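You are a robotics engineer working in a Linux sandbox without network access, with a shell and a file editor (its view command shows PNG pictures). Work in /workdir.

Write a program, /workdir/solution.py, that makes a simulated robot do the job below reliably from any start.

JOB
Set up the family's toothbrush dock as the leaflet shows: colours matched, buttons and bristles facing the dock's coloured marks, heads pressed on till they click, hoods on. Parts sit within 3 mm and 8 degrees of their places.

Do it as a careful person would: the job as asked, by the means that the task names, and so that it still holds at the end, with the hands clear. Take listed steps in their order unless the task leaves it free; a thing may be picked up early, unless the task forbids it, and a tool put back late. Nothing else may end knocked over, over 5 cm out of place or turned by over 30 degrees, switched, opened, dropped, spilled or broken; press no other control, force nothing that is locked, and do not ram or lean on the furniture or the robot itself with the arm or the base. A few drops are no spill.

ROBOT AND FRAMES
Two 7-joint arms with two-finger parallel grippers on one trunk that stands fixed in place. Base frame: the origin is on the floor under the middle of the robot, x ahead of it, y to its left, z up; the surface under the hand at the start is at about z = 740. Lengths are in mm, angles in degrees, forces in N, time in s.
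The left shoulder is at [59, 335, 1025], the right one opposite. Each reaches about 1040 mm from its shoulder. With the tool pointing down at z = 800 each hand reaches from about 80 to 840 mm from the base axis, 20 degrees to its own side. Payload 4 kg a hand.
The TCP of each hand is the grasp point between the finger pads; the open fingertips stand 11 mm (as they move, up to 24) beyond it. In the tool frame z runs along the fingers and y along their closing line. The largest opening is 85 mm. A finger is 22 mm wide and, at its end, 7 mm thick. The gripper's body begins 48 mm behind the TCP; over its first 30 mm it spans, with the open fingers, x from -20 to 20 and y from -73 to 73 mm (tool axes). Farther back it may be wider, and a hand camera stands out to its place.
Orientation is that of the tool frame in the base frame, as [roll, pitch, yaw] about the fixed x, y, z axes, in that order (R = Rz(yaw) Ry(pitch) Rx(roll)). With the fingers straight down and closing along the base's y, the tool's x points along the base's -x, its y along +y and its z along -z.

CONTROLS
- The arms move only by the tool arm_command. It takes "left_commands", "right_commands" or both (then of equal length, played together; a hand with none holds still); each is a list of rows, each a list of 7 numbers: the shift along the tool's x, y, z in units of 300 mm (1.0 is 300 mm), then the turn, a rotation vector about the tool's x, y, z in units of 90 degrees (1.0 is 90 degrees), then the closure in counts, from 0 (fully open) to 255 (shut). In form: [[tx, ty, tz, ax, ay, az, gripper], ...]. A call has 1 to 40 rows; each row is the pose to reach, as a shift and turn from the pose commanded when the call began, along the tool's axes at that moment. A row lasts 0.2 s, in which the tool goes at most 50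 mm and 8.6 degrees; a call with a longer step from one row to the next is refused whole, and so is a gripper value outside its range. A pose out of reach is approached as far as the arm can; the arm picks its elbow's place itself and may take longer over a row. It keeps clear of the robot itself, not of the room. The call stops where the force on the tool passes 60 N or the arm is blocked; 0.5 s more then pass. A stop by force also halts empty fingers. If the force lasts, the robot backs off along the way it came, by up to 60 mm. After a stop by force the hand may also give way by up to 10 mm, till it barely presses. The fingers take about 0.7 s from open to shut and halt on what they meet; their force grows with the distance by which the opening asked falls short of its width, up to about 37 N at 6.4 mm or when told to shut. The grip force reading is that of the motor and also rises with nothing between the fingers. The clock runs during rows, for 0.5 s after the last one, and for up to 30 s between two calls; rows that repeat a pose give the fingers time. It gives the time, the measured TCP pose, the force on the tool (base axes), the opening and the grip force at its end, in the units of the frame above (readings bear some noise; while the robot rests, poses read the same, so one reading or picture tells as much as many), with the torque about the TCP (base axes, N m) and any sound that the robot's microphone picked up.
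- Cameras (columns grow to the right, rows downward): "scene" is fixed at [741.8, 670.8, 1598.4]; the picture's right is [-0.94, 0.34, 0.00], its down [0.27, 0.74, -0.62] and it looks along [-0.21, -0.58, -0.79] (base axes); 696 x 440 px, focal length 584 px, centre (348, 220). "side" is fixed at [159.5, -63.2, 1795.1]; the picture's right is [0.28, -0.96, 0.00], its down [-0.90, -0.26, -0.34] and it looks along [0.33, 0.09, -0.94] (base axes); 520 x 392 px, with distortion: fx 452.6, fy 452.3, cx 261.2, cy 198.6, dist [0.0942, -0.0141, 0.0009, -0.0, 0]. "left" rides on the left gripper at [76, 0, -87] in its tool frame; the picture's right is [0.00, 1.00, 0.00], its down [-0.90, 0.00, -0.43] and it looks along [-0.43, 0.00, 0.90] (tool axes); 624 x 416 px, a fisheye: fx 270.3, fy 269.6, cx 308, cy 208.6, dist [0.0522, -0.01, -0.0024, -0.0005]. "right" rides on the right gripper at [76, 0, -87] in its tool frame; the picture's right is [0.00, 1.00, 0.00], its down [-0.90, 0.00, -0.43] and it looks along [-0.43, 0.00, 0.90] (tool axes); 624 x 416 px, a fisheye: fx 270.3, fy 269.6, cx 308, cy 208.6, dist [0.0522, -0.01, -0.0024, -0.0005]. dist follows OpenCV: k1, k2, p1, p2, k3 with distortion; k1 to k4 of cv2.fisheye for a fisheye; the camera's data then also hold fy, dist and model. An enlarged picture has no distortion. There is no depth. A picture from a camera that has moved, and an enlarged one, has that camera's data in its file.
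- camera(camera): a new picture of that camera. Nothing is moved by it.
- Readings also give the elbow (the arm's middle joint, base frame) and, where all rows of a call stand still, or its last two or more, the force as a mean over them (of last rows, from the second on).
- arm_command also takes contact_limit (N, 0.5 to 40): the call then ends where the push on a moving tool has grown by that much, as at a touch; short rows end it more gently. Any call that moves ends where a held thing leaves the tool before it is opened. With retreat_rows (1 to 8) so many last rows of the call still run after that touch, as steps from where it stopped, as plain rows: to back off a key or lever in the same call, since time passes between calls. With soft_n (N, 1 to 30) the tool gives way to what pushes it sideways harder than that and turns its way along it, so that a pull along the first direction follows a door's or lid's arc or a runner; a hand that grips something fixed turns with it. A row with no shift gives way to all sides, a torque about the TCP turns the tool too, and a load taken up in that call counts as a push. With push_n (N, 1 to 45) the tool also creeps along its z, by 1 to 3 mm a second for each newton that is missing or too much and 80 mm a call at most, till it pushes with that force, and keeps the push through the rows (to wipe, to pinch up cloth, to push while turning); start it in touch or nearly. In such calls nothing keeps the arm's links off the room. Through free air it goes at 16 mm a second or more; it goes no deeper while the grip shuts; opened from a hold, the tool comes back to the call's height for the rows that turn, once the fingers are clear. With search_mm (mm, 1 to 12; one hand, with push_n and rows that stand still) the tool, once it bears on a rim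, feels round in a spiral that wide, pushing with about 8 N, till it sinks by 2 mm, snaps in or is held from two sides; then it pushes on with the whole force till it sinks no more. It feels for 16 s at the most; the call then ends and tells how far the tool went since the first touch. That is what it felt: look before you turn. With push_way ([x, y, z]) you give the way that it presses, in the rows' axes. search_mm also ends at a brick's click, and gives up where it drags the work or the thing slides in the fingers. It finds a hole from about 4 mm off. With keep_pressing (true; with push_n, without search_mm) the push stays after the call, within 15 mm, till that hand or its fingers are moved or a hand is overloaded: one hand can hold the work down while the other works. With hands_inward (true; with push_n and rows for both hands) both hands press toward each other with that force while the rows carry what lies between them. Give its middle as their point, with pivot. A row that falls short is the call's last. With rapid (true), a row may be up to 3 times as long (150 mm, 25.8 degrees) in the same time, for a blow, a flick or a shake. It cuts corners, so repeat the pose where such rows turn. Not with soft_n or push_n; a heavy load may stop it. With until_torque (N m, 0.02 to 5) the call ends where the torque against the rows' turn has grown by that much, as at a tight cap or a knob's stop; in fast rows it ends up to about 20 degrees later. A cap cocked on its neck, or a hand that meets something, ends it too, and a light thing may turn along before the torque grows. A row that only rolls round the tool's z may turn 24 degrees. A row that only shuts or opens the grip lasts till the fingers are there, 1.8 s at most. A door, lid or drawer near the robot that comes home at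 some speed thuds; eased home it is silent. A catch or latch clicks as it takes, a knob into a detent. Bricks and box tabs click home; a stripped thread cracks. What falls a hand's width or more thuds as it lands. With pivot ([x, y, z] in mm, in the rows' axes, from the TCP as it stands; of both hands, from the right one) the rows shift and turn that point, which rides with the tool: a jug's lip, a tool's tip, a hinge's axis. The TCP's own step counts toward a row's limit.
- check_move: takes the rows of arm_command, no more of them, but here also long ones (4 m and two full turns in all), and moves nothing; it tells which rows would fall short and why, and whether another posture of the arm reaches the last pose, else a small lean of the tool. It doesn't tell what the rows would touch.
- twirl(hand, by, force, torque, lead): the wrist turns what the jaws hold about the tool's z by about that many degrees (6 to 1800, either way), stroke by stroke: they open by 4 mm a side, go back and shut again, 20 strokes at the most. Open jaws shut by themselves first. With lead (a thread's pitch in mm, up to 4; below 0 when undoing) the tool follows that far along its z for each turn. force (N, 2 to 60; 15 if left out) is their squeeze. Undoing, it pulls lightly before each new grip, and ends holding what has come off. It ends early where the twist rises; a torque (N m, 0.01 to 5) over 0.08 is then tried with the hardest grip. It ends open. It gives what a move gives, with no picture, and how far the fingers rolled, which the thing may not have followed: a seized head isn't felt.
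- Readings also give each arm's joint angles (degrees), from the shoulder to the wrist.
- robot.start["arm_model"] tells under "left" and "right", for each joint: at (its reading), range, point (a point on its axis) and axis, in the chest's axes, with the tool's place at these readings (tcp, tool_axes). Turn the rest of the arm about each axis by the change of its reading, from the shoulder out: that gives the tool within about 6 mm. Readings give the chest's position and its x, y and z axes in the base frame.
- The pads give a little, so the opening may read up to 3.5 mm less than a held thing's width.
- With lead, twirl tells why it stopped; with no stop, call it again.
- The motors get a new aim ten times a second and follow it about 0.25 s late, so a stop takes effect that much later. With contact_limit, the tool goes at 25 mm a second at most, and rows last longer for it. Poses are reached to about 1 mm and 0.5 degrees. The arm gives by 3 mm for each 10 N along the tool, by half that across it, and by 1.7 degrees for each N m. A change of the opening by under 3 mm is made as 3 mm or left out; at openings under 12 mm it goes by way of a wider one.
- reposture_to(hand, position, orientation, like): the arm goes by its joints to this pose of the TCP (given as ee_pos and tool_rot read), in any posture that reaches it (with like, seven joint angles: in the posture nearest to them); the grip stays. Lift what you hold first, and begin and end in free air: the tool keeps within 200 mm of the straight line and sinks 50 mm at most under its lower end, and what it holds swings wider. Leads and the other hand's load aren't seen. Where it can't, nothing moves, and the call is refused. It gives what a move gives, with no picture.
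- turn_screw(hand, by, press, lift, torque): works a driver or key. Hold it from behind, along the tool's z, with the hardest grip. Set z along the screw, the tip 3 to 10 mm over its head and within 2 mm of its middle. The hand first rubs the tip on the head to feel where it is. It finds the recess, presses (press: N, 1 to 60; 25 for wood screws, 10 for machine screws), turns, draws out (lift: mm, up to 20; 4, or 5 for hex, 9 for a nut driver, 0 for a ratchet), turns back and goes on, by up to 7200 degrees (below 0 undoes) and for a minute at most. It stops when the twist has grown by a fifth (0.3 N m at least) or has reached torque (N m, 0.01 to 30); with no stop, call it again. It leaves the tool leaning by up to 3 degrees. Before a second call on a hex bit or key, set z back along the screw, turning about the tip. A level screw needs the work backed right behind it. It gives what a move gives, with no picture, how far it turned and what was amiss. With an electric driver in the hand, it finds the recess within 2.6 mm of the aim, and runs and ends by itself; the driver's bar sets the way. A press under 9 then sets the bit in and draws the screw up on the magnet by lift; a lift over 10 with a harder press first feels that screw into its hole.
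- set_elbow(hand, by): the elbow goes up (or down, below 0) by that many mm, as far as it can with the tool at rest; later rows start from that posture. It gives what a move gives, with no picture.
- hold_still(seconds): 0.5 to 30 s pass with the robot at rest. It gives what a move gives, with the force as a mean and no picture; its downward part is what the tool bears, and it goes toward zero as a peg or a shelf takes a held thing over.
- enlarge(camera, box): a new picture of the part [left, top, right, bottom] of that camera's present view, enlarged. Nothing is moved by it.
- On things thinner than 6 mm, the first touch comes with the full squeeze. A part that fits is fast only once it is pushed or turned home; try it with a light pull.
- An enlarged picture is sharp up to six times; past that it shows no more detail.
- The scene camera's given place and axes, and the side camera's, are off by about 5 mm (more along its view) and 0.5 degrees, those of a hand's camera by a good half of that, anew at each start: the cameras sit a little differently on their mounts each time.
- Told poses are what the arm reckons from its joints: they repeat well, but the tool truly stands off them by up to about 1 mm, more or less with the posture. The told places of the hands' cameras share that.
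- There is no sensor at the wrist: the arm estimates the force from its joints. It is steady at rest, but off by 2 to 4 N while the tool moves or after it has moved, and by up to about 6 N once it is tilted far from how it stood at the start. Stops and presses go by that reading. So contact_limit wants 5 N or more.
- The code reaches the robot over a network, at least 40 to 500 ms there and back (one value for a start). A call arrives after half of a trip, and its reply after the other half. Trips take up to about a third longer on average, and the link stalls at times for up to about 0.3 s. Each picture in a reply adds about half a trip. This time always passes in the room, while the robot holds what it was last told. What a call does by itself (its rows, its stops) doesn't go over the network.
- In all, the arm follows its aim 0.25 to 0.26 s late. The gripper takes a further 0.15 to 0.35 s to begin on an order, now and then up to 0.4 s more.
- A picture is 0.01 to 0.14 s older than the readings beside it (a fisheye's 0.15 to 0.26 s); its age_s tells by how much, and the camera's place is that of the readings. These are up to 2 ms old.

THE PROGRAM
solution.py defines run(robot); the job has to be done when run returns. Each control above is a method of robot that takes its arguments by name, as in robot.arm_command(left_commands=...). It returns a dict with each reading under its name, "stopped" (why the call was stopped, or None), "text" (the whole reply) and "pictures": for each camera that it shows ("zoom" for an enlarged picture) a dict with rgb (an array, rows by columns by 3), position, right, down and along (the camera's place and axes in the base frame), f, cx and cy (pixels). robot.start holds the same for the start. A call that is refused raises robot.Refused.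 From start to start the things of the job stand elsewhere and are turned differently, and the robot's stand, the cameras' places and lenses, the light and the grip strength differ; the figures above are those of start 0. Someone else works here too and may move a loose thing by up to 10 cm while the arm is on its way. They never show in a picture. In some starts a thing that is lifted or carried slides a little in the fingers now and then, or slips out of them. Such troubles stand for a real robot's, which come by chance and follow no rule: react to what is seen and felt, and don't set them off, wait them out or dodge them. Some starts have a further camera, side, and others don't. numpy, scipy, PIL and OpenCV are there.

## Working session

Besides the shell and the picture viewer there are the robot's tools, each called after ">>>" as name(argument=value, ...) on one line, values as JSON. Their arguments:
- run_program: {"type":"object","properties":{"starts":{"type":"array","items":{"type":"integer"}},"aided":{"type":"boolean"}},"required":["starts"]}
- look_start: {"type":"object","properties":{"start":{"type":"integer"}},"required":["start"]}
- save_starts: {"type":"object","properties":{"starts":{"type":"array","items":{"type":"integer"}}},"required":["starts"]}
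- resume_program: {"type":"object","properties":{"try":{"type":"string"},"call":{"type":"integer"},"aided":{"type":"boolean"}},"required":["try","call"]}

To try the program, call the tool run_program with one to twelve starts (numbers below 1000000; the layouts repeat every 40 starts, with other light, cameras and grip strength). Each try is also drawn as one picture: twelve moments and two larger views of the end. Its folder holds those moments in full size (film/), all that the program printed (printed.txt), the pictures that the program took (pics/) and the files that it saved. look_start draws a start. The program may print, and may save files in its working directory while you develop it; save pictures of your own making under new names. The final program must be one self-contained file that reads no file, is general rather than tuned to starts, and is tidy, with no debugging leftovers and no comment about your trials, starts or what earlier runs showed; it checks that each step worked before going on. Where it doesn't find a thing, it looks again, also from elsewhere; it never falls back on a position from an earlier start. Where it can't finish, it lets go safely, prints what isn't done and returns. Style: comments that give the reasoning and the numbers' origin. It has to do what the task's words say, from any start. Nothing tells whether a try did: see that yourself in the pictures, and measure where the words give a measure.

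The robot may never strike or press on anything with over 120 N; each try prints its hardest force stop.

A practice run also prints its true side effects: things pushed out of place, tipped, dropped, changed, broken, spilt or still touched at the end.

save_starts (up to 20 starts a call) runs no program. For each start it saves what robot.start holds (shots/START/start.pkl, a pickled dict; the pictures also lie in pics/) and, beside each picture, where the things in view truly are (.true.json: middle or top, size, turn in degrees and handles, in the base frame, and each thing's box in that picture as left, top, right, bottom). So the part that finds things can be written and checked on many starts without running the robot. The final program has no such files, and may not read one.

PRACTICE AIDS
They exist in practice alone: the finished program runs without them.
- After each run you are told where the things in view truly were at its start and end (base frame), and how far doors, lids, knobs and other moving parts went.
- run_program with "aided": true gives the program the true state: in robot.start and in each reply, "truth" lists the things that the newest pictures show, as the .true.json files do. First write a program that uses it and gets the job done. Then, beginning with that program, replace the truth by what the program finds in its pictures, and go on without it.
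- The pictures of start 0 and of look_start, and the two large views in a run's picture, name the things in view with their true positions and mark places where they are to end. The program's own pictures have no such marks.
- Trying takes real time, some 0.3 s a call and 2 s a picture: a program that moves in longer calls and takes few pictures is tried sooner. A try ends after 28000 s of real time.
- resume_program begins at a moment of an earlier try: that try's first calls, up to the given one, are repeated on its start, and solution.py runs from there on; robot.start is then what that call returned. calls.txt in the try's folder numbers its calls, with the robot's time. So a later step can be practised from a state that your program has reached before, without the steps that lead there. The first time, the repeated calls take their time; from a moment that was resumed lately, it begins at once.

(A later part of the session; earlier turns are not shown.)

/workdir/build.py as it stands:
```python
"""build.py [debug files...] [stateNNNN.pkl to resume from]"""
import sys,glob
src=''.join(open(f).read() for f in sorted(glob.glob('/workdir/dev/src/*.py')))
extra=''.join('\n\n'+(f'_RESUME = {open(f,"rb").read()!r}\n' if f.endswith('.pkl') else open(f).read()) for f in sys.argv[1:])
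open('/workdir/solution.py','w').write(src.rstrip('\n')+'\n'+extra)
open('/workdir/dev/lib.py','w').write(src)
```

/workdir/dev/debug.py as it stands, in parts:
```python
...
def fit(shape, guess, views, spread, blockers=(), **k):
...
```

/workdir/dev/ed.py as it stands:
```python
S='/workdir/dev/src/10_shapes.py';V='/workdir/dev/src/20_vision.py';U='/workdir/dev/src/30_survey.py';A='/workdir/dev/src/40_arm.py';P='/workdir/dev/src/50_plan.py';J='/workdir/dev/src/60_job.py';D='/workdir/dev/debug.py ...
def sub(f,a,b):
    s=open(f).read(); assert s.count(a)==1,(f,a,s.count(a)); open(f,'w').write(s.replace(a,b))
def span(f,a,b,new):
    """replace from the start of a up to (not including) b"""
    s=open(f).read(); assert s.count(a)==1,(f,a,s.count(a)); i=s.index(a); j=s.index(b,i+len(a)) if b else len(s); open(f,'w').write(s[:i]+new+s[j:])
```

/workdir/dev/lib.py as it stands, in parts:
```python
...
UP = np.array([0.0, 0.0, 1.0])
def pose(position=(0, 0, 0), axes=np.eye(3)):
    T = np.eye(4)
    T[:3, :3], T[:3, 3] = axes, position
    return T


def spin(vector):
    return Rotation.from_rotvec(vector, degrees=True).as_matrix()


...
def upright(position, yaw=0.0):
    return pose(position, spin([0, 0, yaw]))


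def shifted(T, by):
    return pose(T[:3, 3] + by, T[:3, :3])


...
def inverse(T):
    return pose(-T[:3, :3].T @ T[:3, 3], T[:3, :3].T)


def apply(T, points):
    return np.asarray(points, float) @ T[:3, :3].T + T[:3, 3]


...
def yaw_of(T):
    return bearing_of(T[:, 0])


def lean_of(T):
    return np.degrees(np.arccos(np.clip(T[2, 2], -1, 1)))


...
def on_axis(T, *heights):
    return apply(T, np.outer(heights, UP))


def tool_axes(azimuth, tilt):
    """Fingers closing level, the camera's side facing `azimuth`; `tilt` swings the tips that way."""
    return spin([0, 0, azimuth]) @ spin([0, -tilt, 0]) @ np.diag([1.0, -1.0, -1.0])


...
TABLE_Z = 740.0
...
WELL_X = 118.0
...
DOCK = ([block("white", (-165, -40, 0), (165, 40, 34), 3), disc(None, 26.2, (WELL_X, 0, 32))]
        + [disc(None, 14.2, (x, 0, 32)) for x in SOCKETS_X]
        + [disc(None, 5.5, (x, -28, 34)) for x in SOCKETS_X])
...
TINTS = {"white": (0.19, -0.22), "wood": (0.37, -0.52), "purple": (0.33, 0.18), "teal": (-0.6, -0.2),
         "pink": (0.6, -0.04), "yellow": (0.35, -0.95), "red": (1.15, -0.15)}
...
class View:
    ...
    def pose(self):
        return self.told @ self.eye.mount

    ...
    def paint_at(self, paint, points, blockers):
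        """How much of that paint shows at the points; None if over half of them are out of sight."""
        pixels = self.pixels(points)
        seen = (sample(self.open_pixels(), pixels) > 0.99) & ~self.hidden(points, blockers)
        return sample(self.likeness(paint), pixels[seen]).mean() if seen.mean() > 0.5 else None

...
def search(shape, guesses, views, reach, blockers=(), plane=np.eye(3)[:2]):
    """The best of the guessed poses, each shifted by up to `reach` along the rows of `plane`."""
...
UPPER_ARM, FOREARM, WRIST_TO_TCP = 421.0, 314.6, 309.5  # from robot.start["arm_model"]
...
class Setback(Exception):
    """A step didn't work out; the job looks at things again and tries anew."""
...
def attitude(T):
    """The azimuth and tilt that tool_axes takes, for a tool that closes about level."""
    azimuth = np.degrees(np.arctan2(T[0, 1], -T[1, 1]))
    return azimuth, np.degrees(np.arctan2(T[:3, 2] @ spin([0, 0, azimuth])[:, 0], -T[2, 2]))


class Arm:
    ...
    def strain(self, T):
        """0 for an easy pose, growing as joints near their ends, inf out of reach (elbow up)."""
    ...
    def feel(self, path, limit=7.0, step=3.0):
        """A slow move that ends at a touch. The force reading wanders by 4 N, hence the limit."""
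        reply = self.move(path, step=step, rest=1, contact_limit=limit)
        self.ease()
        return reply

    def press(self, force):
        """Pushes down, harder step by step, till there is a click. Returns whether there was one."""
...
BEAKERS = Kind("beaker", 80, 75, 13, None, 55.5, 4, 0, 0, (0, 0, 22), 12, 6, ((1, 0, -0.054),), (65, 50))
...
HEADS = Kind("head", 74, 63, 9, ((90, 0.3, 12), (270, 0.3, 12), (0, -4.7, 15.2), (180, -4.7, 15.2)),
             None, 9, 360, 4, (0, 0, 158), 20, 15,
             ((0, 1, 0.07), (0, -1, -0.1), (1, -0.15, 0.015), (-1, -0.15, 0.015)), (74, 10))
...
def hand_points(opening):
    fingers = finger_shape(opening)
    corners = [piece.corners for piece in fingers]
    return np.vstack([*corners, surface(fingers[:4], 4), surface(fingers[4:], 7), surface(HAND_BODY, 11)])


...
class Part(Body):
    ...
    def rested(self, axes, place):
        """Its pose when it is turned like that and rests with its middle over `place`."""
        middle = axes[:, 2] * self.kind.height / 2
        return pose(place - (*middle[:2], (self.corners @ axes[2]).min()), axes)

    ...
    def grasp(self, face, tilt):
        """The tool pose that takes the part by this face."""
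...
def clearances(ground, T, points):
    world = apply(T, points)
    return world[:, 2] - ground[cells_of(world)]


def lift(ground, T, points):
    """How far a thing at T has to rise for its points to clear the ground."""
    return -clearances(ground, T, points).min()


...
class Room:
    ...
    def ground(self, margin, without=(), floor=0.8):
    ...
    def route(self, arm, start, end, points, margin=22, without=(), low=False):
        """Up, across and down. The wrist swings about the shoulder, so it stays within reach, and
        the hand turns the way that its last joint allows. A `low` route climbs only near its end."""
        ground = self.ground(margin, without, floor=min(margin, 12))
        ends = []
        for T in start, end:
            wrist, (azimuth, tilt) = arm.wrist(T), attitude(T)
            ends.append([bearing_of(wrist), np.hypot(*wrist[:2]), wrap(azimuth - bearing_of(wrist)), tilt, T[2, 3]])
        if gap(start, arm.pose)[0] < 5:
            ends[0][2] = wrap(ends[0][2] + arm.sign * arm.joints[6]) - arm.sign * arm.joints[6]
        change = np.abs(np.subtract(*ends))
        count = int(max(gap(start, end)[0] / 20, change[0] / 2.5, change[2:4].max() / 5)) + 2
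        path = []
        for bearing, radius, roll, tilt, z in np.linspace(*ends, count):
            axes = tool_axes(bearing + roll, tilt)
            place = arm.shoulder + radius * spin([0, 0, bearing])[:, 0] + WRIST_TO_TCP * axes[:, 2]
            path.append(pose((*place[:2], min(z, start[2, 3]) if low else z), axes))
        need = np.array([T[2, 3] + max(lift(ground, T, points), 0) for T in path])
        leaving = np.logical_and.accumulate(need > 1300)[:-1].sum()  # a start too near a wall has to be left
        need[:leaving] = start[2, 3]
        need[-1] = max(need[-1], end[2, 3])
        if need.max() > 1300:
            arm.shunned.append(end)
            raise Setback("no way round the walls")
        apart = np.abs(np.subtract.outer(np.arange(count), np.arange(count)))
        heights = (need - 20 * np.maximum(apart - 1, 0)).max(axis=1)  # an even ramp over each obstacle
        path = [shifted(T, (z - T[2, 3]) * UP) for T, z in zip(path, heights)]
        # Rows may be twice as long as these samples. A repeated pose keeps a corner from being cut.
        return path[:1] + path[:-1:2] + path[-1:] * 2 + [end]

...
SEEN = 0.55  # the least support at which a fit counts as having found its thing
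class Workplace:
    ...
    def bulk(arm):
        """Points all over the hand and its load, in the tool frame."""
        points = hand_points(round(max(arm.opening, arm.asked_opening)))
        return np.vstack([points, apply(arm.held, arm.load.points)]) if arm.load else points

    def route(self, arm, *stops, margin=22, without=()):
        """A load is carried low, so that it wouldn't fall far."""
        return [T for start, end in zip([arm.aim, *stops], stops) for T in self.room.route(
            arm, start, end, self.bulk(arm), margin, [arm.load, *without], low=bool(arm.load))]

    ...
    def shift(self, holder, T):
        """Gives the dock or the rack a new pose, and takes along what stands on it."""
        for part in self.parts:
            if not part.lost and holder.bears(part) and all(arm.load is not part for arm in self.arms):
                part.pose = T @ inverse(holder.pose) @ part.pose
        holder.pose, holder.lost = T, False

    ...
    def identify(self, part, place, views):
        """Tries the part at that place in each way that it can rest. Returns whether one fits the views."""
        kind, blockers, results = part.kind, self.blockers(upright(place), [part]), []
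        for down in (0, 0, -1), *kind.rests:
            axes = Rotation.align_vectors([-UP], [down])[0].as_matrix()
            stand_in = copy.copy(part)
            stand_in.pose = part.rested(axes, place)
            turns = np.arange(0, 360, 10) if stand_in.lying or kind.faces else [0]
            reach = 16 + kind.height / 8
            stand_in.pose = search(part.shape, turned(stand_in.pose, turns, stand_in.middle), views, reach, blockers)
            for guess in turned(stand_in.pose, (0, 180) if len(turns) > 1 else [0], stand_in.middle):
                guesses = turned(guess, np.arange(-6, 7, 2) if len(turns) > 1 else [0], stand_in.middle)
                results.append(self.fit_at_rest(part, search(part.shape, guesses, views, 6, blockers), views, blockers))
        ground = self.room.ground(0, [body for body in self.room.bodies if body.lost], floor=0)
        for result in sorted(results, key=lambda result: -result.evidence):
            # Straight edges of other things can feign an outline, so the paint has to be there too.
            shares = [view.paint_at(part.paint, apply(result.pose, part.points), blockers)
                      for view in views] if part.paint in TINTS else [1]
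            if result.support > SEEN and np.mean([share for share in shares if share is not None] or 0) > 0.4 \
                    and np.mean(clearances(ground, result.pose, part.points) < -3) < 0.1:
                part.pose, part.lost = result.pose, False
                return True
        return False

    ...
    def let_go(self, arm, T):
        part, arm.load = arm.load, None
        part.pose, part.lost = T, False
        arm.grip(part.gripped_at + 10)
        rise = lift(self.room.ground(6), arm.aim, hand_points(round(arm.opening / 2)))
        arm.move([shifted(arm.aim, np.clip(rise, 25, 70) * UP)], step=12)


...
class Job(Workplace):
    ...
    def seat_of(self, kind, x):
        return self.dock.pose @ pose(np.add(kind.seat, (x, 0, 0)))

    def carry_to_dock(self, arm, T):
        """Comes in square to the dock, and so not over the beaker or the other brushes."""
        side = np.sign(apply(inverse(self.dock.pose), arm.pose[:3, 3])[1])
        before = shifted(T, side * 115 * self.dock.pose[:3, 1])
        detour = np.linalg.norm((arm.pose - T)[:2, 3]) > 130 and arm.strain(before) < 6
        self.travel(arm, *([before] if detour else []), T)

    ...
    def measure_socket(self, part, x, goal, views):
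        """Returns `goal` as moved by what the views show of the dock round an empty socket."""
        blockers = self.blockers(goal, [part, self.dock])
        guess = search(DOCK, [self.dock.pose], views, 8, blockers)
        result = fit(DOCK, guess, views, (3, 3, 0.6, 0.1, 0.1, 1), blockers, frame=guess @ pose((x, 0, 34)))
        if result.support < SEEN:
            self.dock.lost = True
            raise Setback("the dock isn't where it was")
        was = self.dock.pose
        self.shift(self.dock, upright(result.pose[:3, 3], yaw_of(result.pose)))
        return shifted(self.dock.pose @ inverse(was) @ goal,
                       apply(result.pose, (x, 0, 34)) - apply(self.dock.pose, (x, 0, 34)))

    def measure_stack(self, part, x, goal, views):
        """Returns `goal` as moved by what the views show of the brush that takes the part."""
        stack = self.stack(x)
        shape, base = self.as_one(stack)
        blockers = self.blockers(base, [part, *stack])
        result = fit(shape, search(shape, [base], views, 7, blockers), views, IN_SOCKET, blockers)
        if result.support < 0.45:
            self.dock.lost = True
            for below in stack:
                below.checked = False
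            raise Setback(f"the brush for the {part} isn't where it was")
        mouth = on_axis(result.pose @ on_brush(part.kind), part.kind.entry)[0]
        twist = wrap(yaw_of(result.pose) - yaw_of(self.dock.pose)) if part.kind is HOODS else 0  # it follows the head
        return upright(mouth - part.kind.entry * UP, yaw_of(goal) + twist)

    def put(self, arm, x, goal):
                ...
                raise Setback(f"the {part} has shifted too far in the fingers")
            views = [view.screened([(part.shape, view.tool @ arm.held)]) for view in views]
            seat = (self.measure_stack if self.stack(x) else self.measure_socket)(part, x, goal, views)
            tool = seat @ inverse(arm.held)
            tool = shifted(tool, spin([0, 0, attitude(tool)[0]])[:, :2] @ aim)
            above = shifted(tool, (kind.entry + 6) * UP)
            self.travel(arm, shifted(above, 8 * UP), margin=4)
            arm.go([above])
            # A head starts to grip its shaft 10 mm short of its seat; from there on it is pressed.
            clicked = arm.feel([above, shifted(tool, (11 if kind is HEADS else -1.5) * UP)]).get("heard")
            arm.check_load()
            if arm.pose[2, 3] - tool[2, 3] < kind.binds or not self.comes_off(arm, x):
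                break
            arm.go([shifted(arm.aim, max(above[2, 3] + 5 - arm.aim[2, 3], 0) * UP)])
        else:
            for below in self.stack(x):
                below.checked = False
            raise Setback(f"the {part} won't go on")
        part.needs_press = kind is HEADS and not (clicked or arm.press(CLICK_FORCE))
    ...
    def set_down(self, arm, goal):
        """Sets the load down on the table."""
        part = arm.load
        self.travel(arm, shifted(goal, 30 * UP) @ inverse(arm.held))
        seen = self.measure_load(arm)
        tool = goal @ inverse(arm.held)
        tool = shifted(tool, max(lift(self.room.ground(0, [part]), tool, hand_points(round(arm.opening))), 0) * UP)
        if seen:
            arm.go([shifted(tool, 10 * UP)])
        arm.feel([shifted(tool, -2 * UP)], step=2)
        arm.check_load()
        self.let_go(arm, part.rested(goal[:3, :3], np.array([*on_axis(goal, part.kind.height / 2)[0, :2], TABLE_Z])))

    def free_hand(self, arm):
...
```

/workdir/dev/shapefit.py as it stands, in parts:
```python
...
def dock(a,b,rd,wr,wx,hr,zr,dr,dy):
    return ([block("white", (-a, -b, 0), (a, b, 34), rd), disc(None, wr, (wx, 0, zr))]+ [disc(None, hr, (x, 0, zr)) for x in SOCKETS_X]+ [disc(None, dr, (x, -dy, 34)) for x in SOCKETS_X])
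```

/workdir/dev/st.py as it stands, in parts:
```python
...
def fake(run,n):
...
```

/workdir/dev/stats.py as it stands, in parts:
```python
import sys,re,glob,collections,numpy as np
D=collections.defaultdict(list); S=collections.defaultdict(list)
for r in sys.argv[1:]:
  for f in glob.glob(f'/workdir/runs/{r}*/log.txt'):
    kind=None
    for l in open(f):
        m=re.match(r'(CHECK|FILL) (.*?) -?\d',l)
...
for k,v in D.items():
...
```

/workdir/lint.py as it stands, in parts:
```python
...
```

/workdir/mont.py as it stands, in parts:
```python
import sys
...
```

```bash
cd /workdir && grep -v fit runs/028_start53/log.txt | cut -c1-150 | head -110
```

```text
leaflet (839.0 -255.0 740.0 y-80.0 l0.0)
FILL beaker 118.0 call 0 real 54
        truth dock [781  73 757] y7 t0; rinsing beaker [ 723 -360  780] y-116 t0; teal handle [740 372 825] y-72 t0; teal ring [410 346 744] y15 t0; b
   check failed right: : row 25, 26 row 25: joint 4 at its end (1 is at the shoulder); short by 48.0 mm and 8.0 degrees; another posture of the arm re
   check failed right: : row 20, 21 row 20: joint 4 at its end (1 is at the shoulder); short by 8.0 mm and 0.0 degrees; another posture of the arm rea
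   check failed right: : row 25, 26 row 25: joint 4 at its end (1 is at the shoulder); short by 34.0 mm and 5.0 degrees; another posture of the arm re
  TAKE beaker (722.4 -363.0 740.0 y0.0 l0.0) right face [285.    0.   55.5] tilt 62 open 71.5 cost 5.2 goal (897.1 88.5 762.0 y82.0 l0.0)
      #7 r _piecewise (719.8 -344.9 867.6 az-75 t62) e[ 2.3 -0.1  1.5] w71.3 F[ 1.7  0.2 -2.2] J[  40   71   42   61   26   64 -109]
      #9 r _piecewise (720.4 -356.0 847.2 az-75 t62) e[-0.5 -0.6  0.3] w71.3 F[ 2.2 -0.8 -0.6] J[  39   72   42   62   25   62 -110]
      #10 r reach_for (720.7 -355.4 821.6 az-75 t62) e[-0.2  0.  -0.3] w71.3 F[1.2 0.6 0.5] J[  39   75   41   61   25   61 -111]
      #12 r grip (720.6 -355.5 821.7 az-75 t62) e w55.7 F[1.1 0.7 0.4] J[  39   75   41   61   25   61 -111]
      #13 r take (720.4 -355.7 836.2 az-75 t62) e[-0.3 -0.2  0.4] w55.7 F[ 2.8  1.  -2.3] J[  39   73   42   61   25   62 -110]
  PUT call 13
        truth rinsing beaker [ 722 -360  794] y-116 t0
PATH 21
   p (720.9 -355.5 835.9 az-75 t62) (722.1 -359.3 754.9 y-0.1 l0.1)
   p (720.9 -355.5 835.9 az-75 t62) (722.1 -359.3 754.9 y-0.1 l0.1)
   p (756.6 -339.4 840.5 az-67 t62) (758.3 -342.9 759.5 y8.1 l0.1)
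   p (790.0 -318.2 880.5 az-58 t62) (792.2 -321.4 799.5 y16.4 l0.1)
   p (820.5 -292.2 920.5 az-50 t62) (823.1 -295.1 839.5 y24.6 l0.1)
   p (847.3 -261.9 960.5 az-42 t62) (850.4 -264.4 879.5 y32.8 l0.1)
   p (870.1 -227.9 1000.5 az-34 t62) (873.4 -229.9 919.5 y41.0 l0.1)
   p (888.1 -190.7 1038.5 az-26 t62) (891.7 -192.3 957.4 y49.2 l0.1)
   p (901.1 -151.2 1070.2 az-17 t62) (904.9 -152.2 989.1 y57.4 l0.1)
   p (908.7 -110.0 1091.8 az-9 t62) (912.6 -110.4 1010.7 y65.6 l0.1)
   p (910.8 -67.9 1103.7 az-1 t62) (914.7 -67.8 1022.6 y73.8 l0.1)
   p (907.3 -25.8 1106.0 az7 t62) (911.1 -25.1 1024.9 y82.0 l0.1)
   p (907.3 -25.8 1106.0 az7 t62) (911.1 -25.1 1024.9 y82.0 l0.1)
   p (907.3 -26.1 882.1 az7 t62) (911.2 -25.7 801.0 y82.0 l0.0)
   p (907.3 -25.8 1111.4 az7 t62) (911.1 -25.1 1030.3 y82.0 l0.1)
   p (907.3 -25.8 1111.4 az7 t62) (911.1 -25.1 1030.3 y82.0 l0.1)
   p (905.0 11.8 1111.4 az7 t62) (908.9 12.5 1030.3 y82.0 l0.1)
   p (900.4 49.9 1087.1 az7 t62) (904.2 50.6 1006.0 y82.0 l0.1)
   p (893.2 88.4 1047.1 az7 t62) (897.1 89.0 966.0 y82.0 l0.1)
   p (893.2 88.4 1047.1 az7 t62) (897.1 89.0 966.0 y82.0 l0.1)
   p (893.3 88.0 882.1 az7 t62) (897.1 88.5 801.0 y82.0 l0.0)
      #15 r _piecewise (720.4 -355.8 835.9 az-75 t62) e[-0.5 -0.3 -0. ] w55.7 F[ 2.6  0.9 -2.4] J[  39   74   42   61   25   62 -110]
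      B [([722.0, -360.0, 794.0], 0)]
      #17 r _piecewise (720.9 -355.1 835.9 az-75 t62) e[ 0.   0.4 -0. ] w55.7 F[ 1.7  0.5 -2.1] J[  39   74   42   61   25   62 -111]
      B [([723.0, -359.0, 794.0], 1)]
      #19 r _piecewise (756.8 -338.9 841.0 az-67 t62) e[0.3 0.5 0.5] w55.7 F[ 1.5  0.1 -2. ] J[  39   73   42   61   28   55 -108]
        truth rinsing beaker [ 759 -343  799] y-108 t1
      B [([759.0, -343.0, 799.0], 1)]
      #21 r _piecewise (789.7 -318.5 880.9 az-59 t62) e[-0.3 -0.4  0.4] w55.7 F[ 0.2 -1.9 -2.6] J[  39   69   42   61   30   51 -102]
        truth rinsing beaker [ 793 -322  839] y-100 t0
      B [([793.0, -322.0, 839.0], 0)]
      #23 r _piecewise (820.5 -292.7 920.9 az-50 t62) e[ 0.1 -0.6  0.4] w55.7 F[-0.9 -1.8 -2.1] J[ 39  65  39  61  35  46 -98]
        truth rinsing beaker [ 824 -296  879] y-92 t1
      B [([824.0, -296.0, 879.0], 1)]
      #25 r _piecewise (847.3 -261.9 960.5 az-42 t62) e[-0.  -0.1 -0. ] w55.7 F[ 3.  -2.9 -2.4] J[ 38  62  38  60  36  42 -91]
        truth rinsing beaker [ 851 -265  919] y-84 t0
      B [([851.0, -265.0, 919.0], 0)]
      #27 r _piecewise (869.9 -228.5 1000.4 az-34 t62) e[-0.1 -0.7 -0.1] w55.7 F[ 0.9 -1.7 -1.9] J[ 37  58  34  58  37  38 -84]
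        truth rinsing beaker [ 875 -231  959] y-75 t1
      B [([875.0, -231.0, 959.0], 1)]
      #29 r _piecewise (888.4 -190.8 1038.6 az-26 t62) e[ 0.3 -0.1  0.1] w55.7 F[ 2.  -0.7 -2.4] J[ 35  55  30  55  37  36 -75]
        truth rinsing beaker [ 893 -193  997] y-67 t0
      B [([893.0, -193.0, 997.0], 0)]
      #31 r _piecewise (901.0 -151.2 1070.6 az-17 t62) e[-0.1 -0.   0.5] w55.7 F[ 1.6 -1.8 -1.8] J[ 33  53  24  52  36  34 -66]
        truth rinsing beaker [ 906 -153 1028] y-59 t1
      B [([906.0, -153.0, 1028.0], 1)]
      #33 r _piecewise (908.0 -110.1 1092.3 az-9 t62) e[-0.7 -0.1  0.5] w55.7 F[ 0.2 -2.7 -1.5] J[ 31  51  18  49  34  32 -57]
        truth rinsing beaker [ 913 -111 1050] y-51 t0
      B [([913.0, -111.0, 1050.0], 0)]
      #35 r _piecewise (911.1 -68.4 1103.6 az-1 t62) e[ 0.3 -0.5 -0.1] w55.7 F[ 1.7 -2.5 -0.6] J[ 28  51  11  47  33  29 -48]
        truth rinsing beaker [ 916  -68 1062] y-42 t1
      B [([916.0, -68.0, 1062.0], 1)]
      #37 r _piecewise (907.4 -25.5 1105.9 az7 t62) e[ 0.2  0.2 -0.1] w55.7 F[ 0.1 -2.2 -2. ] J[ 26  51   4  46  31  26 -40]
        truth rinsing beaker [ 913  -25 1064] y-34 t0
      B [([913.0, -25.0, 1064.0], 0)]
      #39 r _piecewise (907.4 -25.4 1105.7 az7 t62) e[ 0.2  0.3 -0.3] w55.7 F[ 0.2 -2.1 -2.1] J[ 26  51   4  46  31  26 -40]
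      B [([913.0, -25.0, 1064.0], 0)]
!! SLID beaker by [-21.   -1.4  10.4] tool [ -0.7  -1.2 -23.4] t29 call 41
      #41 r _piecewise (907.4 -26.4 880.8 az7 t62) e[ 0.1 -0.3 -1.3] w54.3 F[ 0.3 -1.8 -2. ] J[ 39  67  34  61  26  -2 -61]
        truth rinsing beaker [892 -28 849] y-48 t29
      B [([892.0, -28.0, 849.0], 29)]
      #43 r _piecewise (907.1 -24.9 1111.9 az7 t62) e[-0.1  0.8  0.5] w54.3 F[ 1.9 -4.2 -2.2] J[ 26  51   3  46  32  27 -40]
        truth rinsing beaker [ 891  -26 1079] y-48 t28
      B [([891.0, -26.0, 1079.0], 28)]
      #45 r _piecewise (907.0 -25.5 1112.1 az7 t62) e[-0.2  0.2  0.7] w54.3 F[ 1.9 -2.5 -1.8] J[ 26  50   3  46  32  27 -40]
      B [([891.0, -27.0, 1079.0], 28)]
      #47 r _piecewise (904.9 12.0 1111.6 az7 t62) e[-0.1  0.1  0.2] w54.3 F[ 1.6 -3.2 -2.2] J[ 29  54   3  39  32  32 -40]
        truth rinsing beaker [ 889   10 1079] y-48 t29
      B [([889.0, 10.0, 1079.0], 29)]
      #49 r _piecewise (900.4 50.0 1087.0 az7 t62) e[ 0.1  0.  -0.1] w54.3 F[ 1.8 -4.1 -0.1] J[ 33  57   6  37  33  32 -44]
        truth rinsing beaker [ 884   48 1055] y-48 t29
      B [([884.0, 48.0, 1055.0], 29)]
      #51 r _piecewise (893.3 87.9 1046.9 az7 t62) e[ 0.1 -0.5 -0.2] w54.3 F[ 0.1 -3.7 -0.5] J[ 37  61  10  35  34  32 -50]
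        truth rinsing beaker [ 877   87 1014] y-48 t29
      B [([877.0, 87.0, 1014.0], 29)]
      #53 r _piecewise (893.3 87.9 1046.9 az7 t62) e[ 0.1 -0.5 -0.2] w54.3 F[ 0.1 -3.8 -0.5] J[ 37  61  10  35  34  32 -50]
      B [([877.0, 86.0, 1014.0], 29)]
      #55 r _piecewise (892.8 88.4 882.4 az7 t62) e[-0.5  0.3  0.3] w54.3 F[ 0.6 -2.6  0.1] J[ 43  72  27  45  36  15 -70]
        truth rinsing beaker [877  86 850] y-48 t29
      B [([877.0, 86.0, 850.0], 29)]
END calls 56 real 111
```

```bash
cd /workdir && sed -n '/^FIND beaker/,/FOUND/p' runs/027_start53/log.txt | grep "identify\|suspects" | cut -c1-130
```

```text
  suspects [(0.99, [650.0, 162.0, 740.0]), (0.95, [664.0, 152.0, 740.0]), (0.86, [686.0, 120.0, 740.0]), (0.74, [763.0, 215.0, 740
    fit36 identify (649.1 162.5 740.0 y0.0 l0.0)>(649.5 162.5 739.3 y-0.7 l0.0) s=0.54 e=195
    fit37 identify (621.8 180.9 763.9 y-78.0 l86.9)>(620.3 181.4 765.5 y-76.6 l88.5) s=0.09 e=-270
    fit38 identify (640.7 103.0 763.9 y106.0 l86.9)>(641.7 103.7 765.7 y106.6 l90.9) s=0.11 e=-279
    fit39 identify (649.7 162.9 740.0 y0.0 l0.0)>(649.6 162.7 739.2 y-2.4 l0.1) s=0.54 e=179
    fit40 identify (630.9 127.3 763.9 y10.0 l86.9)>(630.7 126.8 763.8 y10.8 l86.7) s=0.10 e=-314
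    fit41 identify (713.6 129.4 763.9 y-176.0 l86.9)>(712.7 128.5 762.4 y-176.7 l86.9) s=0.05 e=-317
    fit42 identify (670.1 114.0 740.0 y0.0 l0.0)>(669.9 113.6 739.8 y-0.4 l0.0) s=0.07 e=-365
    fit43 identify (668.2 187.0 763.9 y-78.0 l86.9)>(667.7 188.1 764.8 y-77.2 l89.4) s=0.09 e=-288
    fit44 identify (689.8 110.3 763.9 y104.0 l86.9)>(690.3 111.7 761.9 y105.4 l84.5) s=0.08 e=-306
    fit45 identify (736.6 236.0 740.0 y0.0 l0.0)>(735.0 235.6 740.1 y0.7 l0.0) s=0.02 e=-302
    fit46 identify (717.3 255.0 763.9 y-30.0 l86.9)>(718.5 254.5 763.1 y-29.9 l86.5) s=0.04 e=-311
    fit47 identify (783.4 211.5 763.9 y144.0 l86.9)>(785.2 212.0 763.0 y145.0 l86.5) s=0.05 e=-283
  suspects [(0.99, [650.0, 162.0, 740.0]), (0.89, [663.0, 150.0, 740.0]), (0.81, [650.0, 84.0, 740.0]), (0.74, [763.0, 212.0, 740.
    fit48 identify (649.1 162.4 740.0 y0.0 l0.0)>(649.5 162.7 739.2 y-1.4 l0.1) s=0.62 e=318
    fit49 identify (700.9 186.1 763.9 y-130.0 l86.9)>(701.4 186.3 762.7 y-129.5 l85.2) s=0.10 e=-359
    fit50 identify (644.9 125.0 763.9 y44.0 l86.9)>(644.3 125.2 765.4 y43.5 l88.6) s=0.09 e=-354
```

```bash
cd /workdir && R=runs/027_start53; python3 mont.py /tmp/m.png 4 1 $R/f036_0.jpg $R/f036_1.jpg $R/f036_2.jpg $R/f018_1.jpg; python3 dev/stats.py 027 | tail -30
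```

```text
('comes_off', 'head') 2 [0.81 0.81 0.81 0.81]
('find_holder', 'beaker') 1 [1. 1. 1. 1.]
('find_holder', 'handle') 1 [0.68 0.68 0.68 0.68]
('find_holder', 'head') 1 [0.69 0.69 0.69 0.69]
('identify', 'beaker') 15 [0.02 0.03 0.06 0.09]
('identify', 'handle') 40 [0.06 0.17 0.25 0.34]
('identify', 'hood') 8 [0.26 0.26 0.26 0.37]
('identify', 'ring') 6 [0.29 0.29 0.3  0.32]
('measure', 'beaker') 17 [0.08 0.58 0.79 0.85]
('measure', 'handle') 143 [0.65 0.85 0.91 0.94]
('measure', 'head') 74 [0.59 0.77 0.83 0.86]
('measure', 'hood') 100 [0.   0.22 0.43 0.91]
('measure', 'ring') 52 [0.91 0.93 0.97 0.99]
('measure_load', 'beaker') 66 [0.09 0.17 0.36 0.62]
('measure_load', 'handle') 70 [0.23 0.25 0.72 0.78]
('measure_load', 'head') 76 [0.29 0.33 0.54 0.78]
('measure_load', 'hood') 44 [0.81 0.82 0.88 0.92]
('measure_load', 'ring') 48 [0.85 0.86 0.93 0.99]
('measure_socket', 'beaker') 12 [0.   0.5  0.95 0.98]
('measure_socket', 'handle') 24 [0.9  0.9  0.96 0.98]
('measure_stack', 'head') 23 [0.11 0.66 0.76 0.8 ]
('measure_stack', 'hood') 20 [0.71 0.73 0.8  0.82]
('measure_stack', 'ring') 24 [0.71 0.72 0.77 0.82]
('read_button', 'handle') 79 [0.72 0.8  0.84 0.87]
('see_on_seat', 'beaker') 22 [0.2  0.69 0.78 0.81]
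('see_on_seat', 'handle') 96 [0.04 0.09 0.88 0.92]
('see_on_seat', 'head') 63 [0.65 0.71 0.79 0.85]
('see_on_seat', 'hood') 120 [0.82 0.88 0.92 0.95]
('see_on_seat', 'ring') 72 [0.67 0.78 0.88 0.92]
('solve_mount', None) 92 [0.46 0.51 0.55 0.72]
```

View /tmp/m.png

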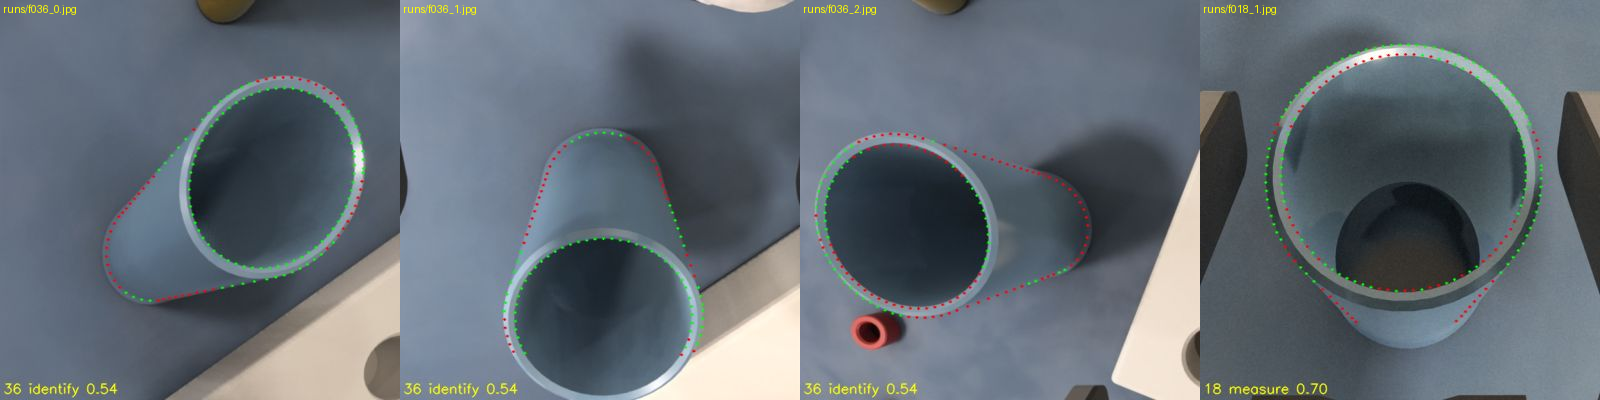

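```bash
cd /workdir && python3 - <<'E'
import sys; sys.path.insert(0,'dev')
from ed import *
# --- beaker identify
sub(J,'''            # Straight edges of other things can feign an outline, so the paint has to be there too.
            shares = [view.paint_at(part.paint, apply(result.pose, part.points), blockers)
                      for view in views] if part.paint in TINTS else [1]
            if result.support > SEEN and np.mean([share for share in shares if share is not None] or 0) > 0.4 \\
                    and np.mean(clearances(ground, result.pose, part.points) < -3) < 0.1:
                part.pose, part.lost = result.pose, False
                return True
''','''            if kind is BEAKERS:  # it is faint against the table, but nothing else has its wide round rim
                seen = result.support > 0.4
            else:  # straight edges of other things can feign an outline, so the paint has to be there too
                shares = [view.paint_at(part.paint, apply(result.pose, part.points), blockers) for view in views]
                seen = result.support > SEEN and np.mean([share for share in shares if share is not None] or 0) > 0.4
            if seen and np.mean(clearances(ground, result.pose, part.points) < -3) < 0.1:
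                part.pose, part.lost = result.pose, False
                return True
''')
# --- detour only through free air
sub(J,'''        detour = np.linalg.norm((arm.pose - T)[:2, 3]) > 130 and arm.strain(before) < 6
''','''        detour = np.linalg.norm((arm.pose - T)[:2, 3]) > 130 and arm.strain(before) < 6 \\
            and lift(self.room.ground(22, [arm.load]), before, self.bulk(arm)) <= 0
''')
# --- dock fit
span(J,'''        guess = search(DOCK, [self.dock.pose], views, 8, blockers)''','''    def measure_stack(''','''        known, moved_on = (
            fit(DOCK, T, views, (2, 2, 0.6, 0.1, 0.1, 1), blockers, frame=T @ pose((x, 0, 34)))
            for T in (self.dock.pose, search(DOCK, [self.dock.pose], views, 8, blockers)))
        # The load may hide all but the dock's long edges, and then any shift along them fits as well.
        result = moved_on if moved_on.evidence > 1.25 * known.evidence + 12 else known
        if result.support < SEEN:
            self.dock.lost = True
            raise Setback("the dock isn't where it was")
        self.shift(self.dock, upright(result.pose[:3, 3], yaw_of(result.pose)))
        mouth = apply(result.pose, (x, 0, 34))
        return upright(mouth + (part.kind.seat[2] - 34) * UP, yaw_of(self.dock.pose if part.kind.period else goal))

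''')
# --- head depth
sub(J,'''            # A head starts to grip its shaft 10 mm short of its seat; from there on it is pressed.
            clicked = arm.feel([above, shifted(tool, (11 if kind is HEADS else -1.5) * UP)]).get("heard")
''','''            # A head starts to grip its shaft 13 mm short of its seat, and one that has missed stops at
            # 20. A push of 12 N tells the two well apart: it takes the first down to about 7.
            clicked = arm.feel([above, shifted(tool, (11 if kind is HEADS else -1.5) * UP)]).get("heard")
            clicked = clicked or (kind is HEADS and arm.press(12))
''')
# --- set down upright
sub(J,'''        self.let_go(arm, part.rested(goal[:3, :3], np.array([*on_axis(goal, part.kind.height / 2)[0, :2], TABLE_Z])))
''','''        if lean_of(goal) < 30:  # it settles on its foot
            goal = upright(goal[:3, 3], yaw_of(goal))
        self.let_go(arm, part.rested(goal[:3, :3], np.array([*on_axis(goal, part.kind.height / 2)[0, :2], TABLE_Z])))
''')
# --- bowed routes
span(P,'''        path = []
        for bearing, radius, roll, tilt, z in np.linspace(*ends, count):''','''        leaving = np''','''
        def swing(bow):
            """The poses, drawn in towards the shoulder by `bow` midway, and the height that each needs."""
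            poses = []
            for inward, (bearing, radius, roll, tilt, z) in zip(bow * np.sin(np.linspace(0, np.pi, count)),
                                                                np.linspace(*ends, count)):
                axes, radius = tool_axes(bearing + roll, tilt), max(radius - inward, min(radius, 330))
                place = arm.shoulder + radius * spin([0, 0, bearing])[:, 0] + WRIST_TO_TCP * axes[:, 2]
                poses.append(pose((*place[:2], min(z, start[2, 3]) if low else z), axes))
            return poses, np.array([T[2, 3] + max(lift(ground, T, points), 0) for T in poses])

        path, need = swing(0)
        if need.max() > max(start[2, 3], end[2, 3]) + 80:  # a way in front of the leaflet is better than one over it
            path, need = min((path, need), swing(3 * count), swing(6 * count), key=lambda way: way[1].mean())
''')
E
grep -n "def moved" dev/src/*.py; python3 build.py dev/debug.py && python3 lint.py && cat > dev/t.py <<'E'
from st import *
s=fake('027_start53',57)
arm=s.arms[0]; part=[p for p in s.parts if p.kind is BEAKERS][0]
goal=s.seat_of(BEAKERS,WELL_X)
tool=part.grasp((285,0,55.5),62); held=inverse(tool)@part.pose
start=shifted(tool,14*UP); end=shifted(upright(goal[:3,3],82),39*UP)@inverse(held)
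pts=np.vstack([hand_points(56),apply(held,part.points)])
t=time.time(); path=s.room.route(arm,start,end,pts,22,[part],low=True); print(time.time()-t)
for T in path: print(T[:3,3].round(),np.round(attitude(T)))
E
cd dev && python3 t.py
```

```text
dev/src/10_shapes.py:62:def moved(shape, T):
undefined set()
unused set()
self attrs unknown set()
long lines []
0.15423154830932617
[ 721. -359.  835.] [-75.  62.]
[ 721. -359.  835.] [-75.  62.]
[ 714. -353.  835.] [-68.  62.]
[ 709. -343.  835.] [-62.  62.]
[ 706. -329.  835.] [-55.  62.]
[ 707. -310.  835.] [-49.  62.]
[ 714. -286.  835.] [-42.  62.]
[ 726. -255.  835.] [-36.  62.]
[ 744. -218.  875.] [-29.  62.]
[ 767. -174.  915.] [-23.  62.]
[ 793. -124.  955.] [-16.  62.]
[823. -68. 995.] [-9. 62.]
[ 852.   -8. 1015.] [-3. 62.]
[880.  56. 995.] [ 4. 62.]
[893.  88. 975.] [ 7. 62.]
[893.  88. 975.] [ 7. 62.]
[893.  88. 882.] [ 7. 62.]
```

```bash
cd /workdir && python3 build.py dev/debug.py && python3 lint.py; wc -l solution.py; ls runs | tail -20
```

```text
undefined set()
unused set()
self attrs unknown set()
long lines []
2374 solution.py
023_start8
023_start9
024_start11
024_start12
024_start13
024_start6
025_start14
025_start15
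025_start16
025_start17
025_start18
025_start19
026_start19
027_start19
027_start46
027_start47
027_start49
027_start51
027_start53
028_start53
```

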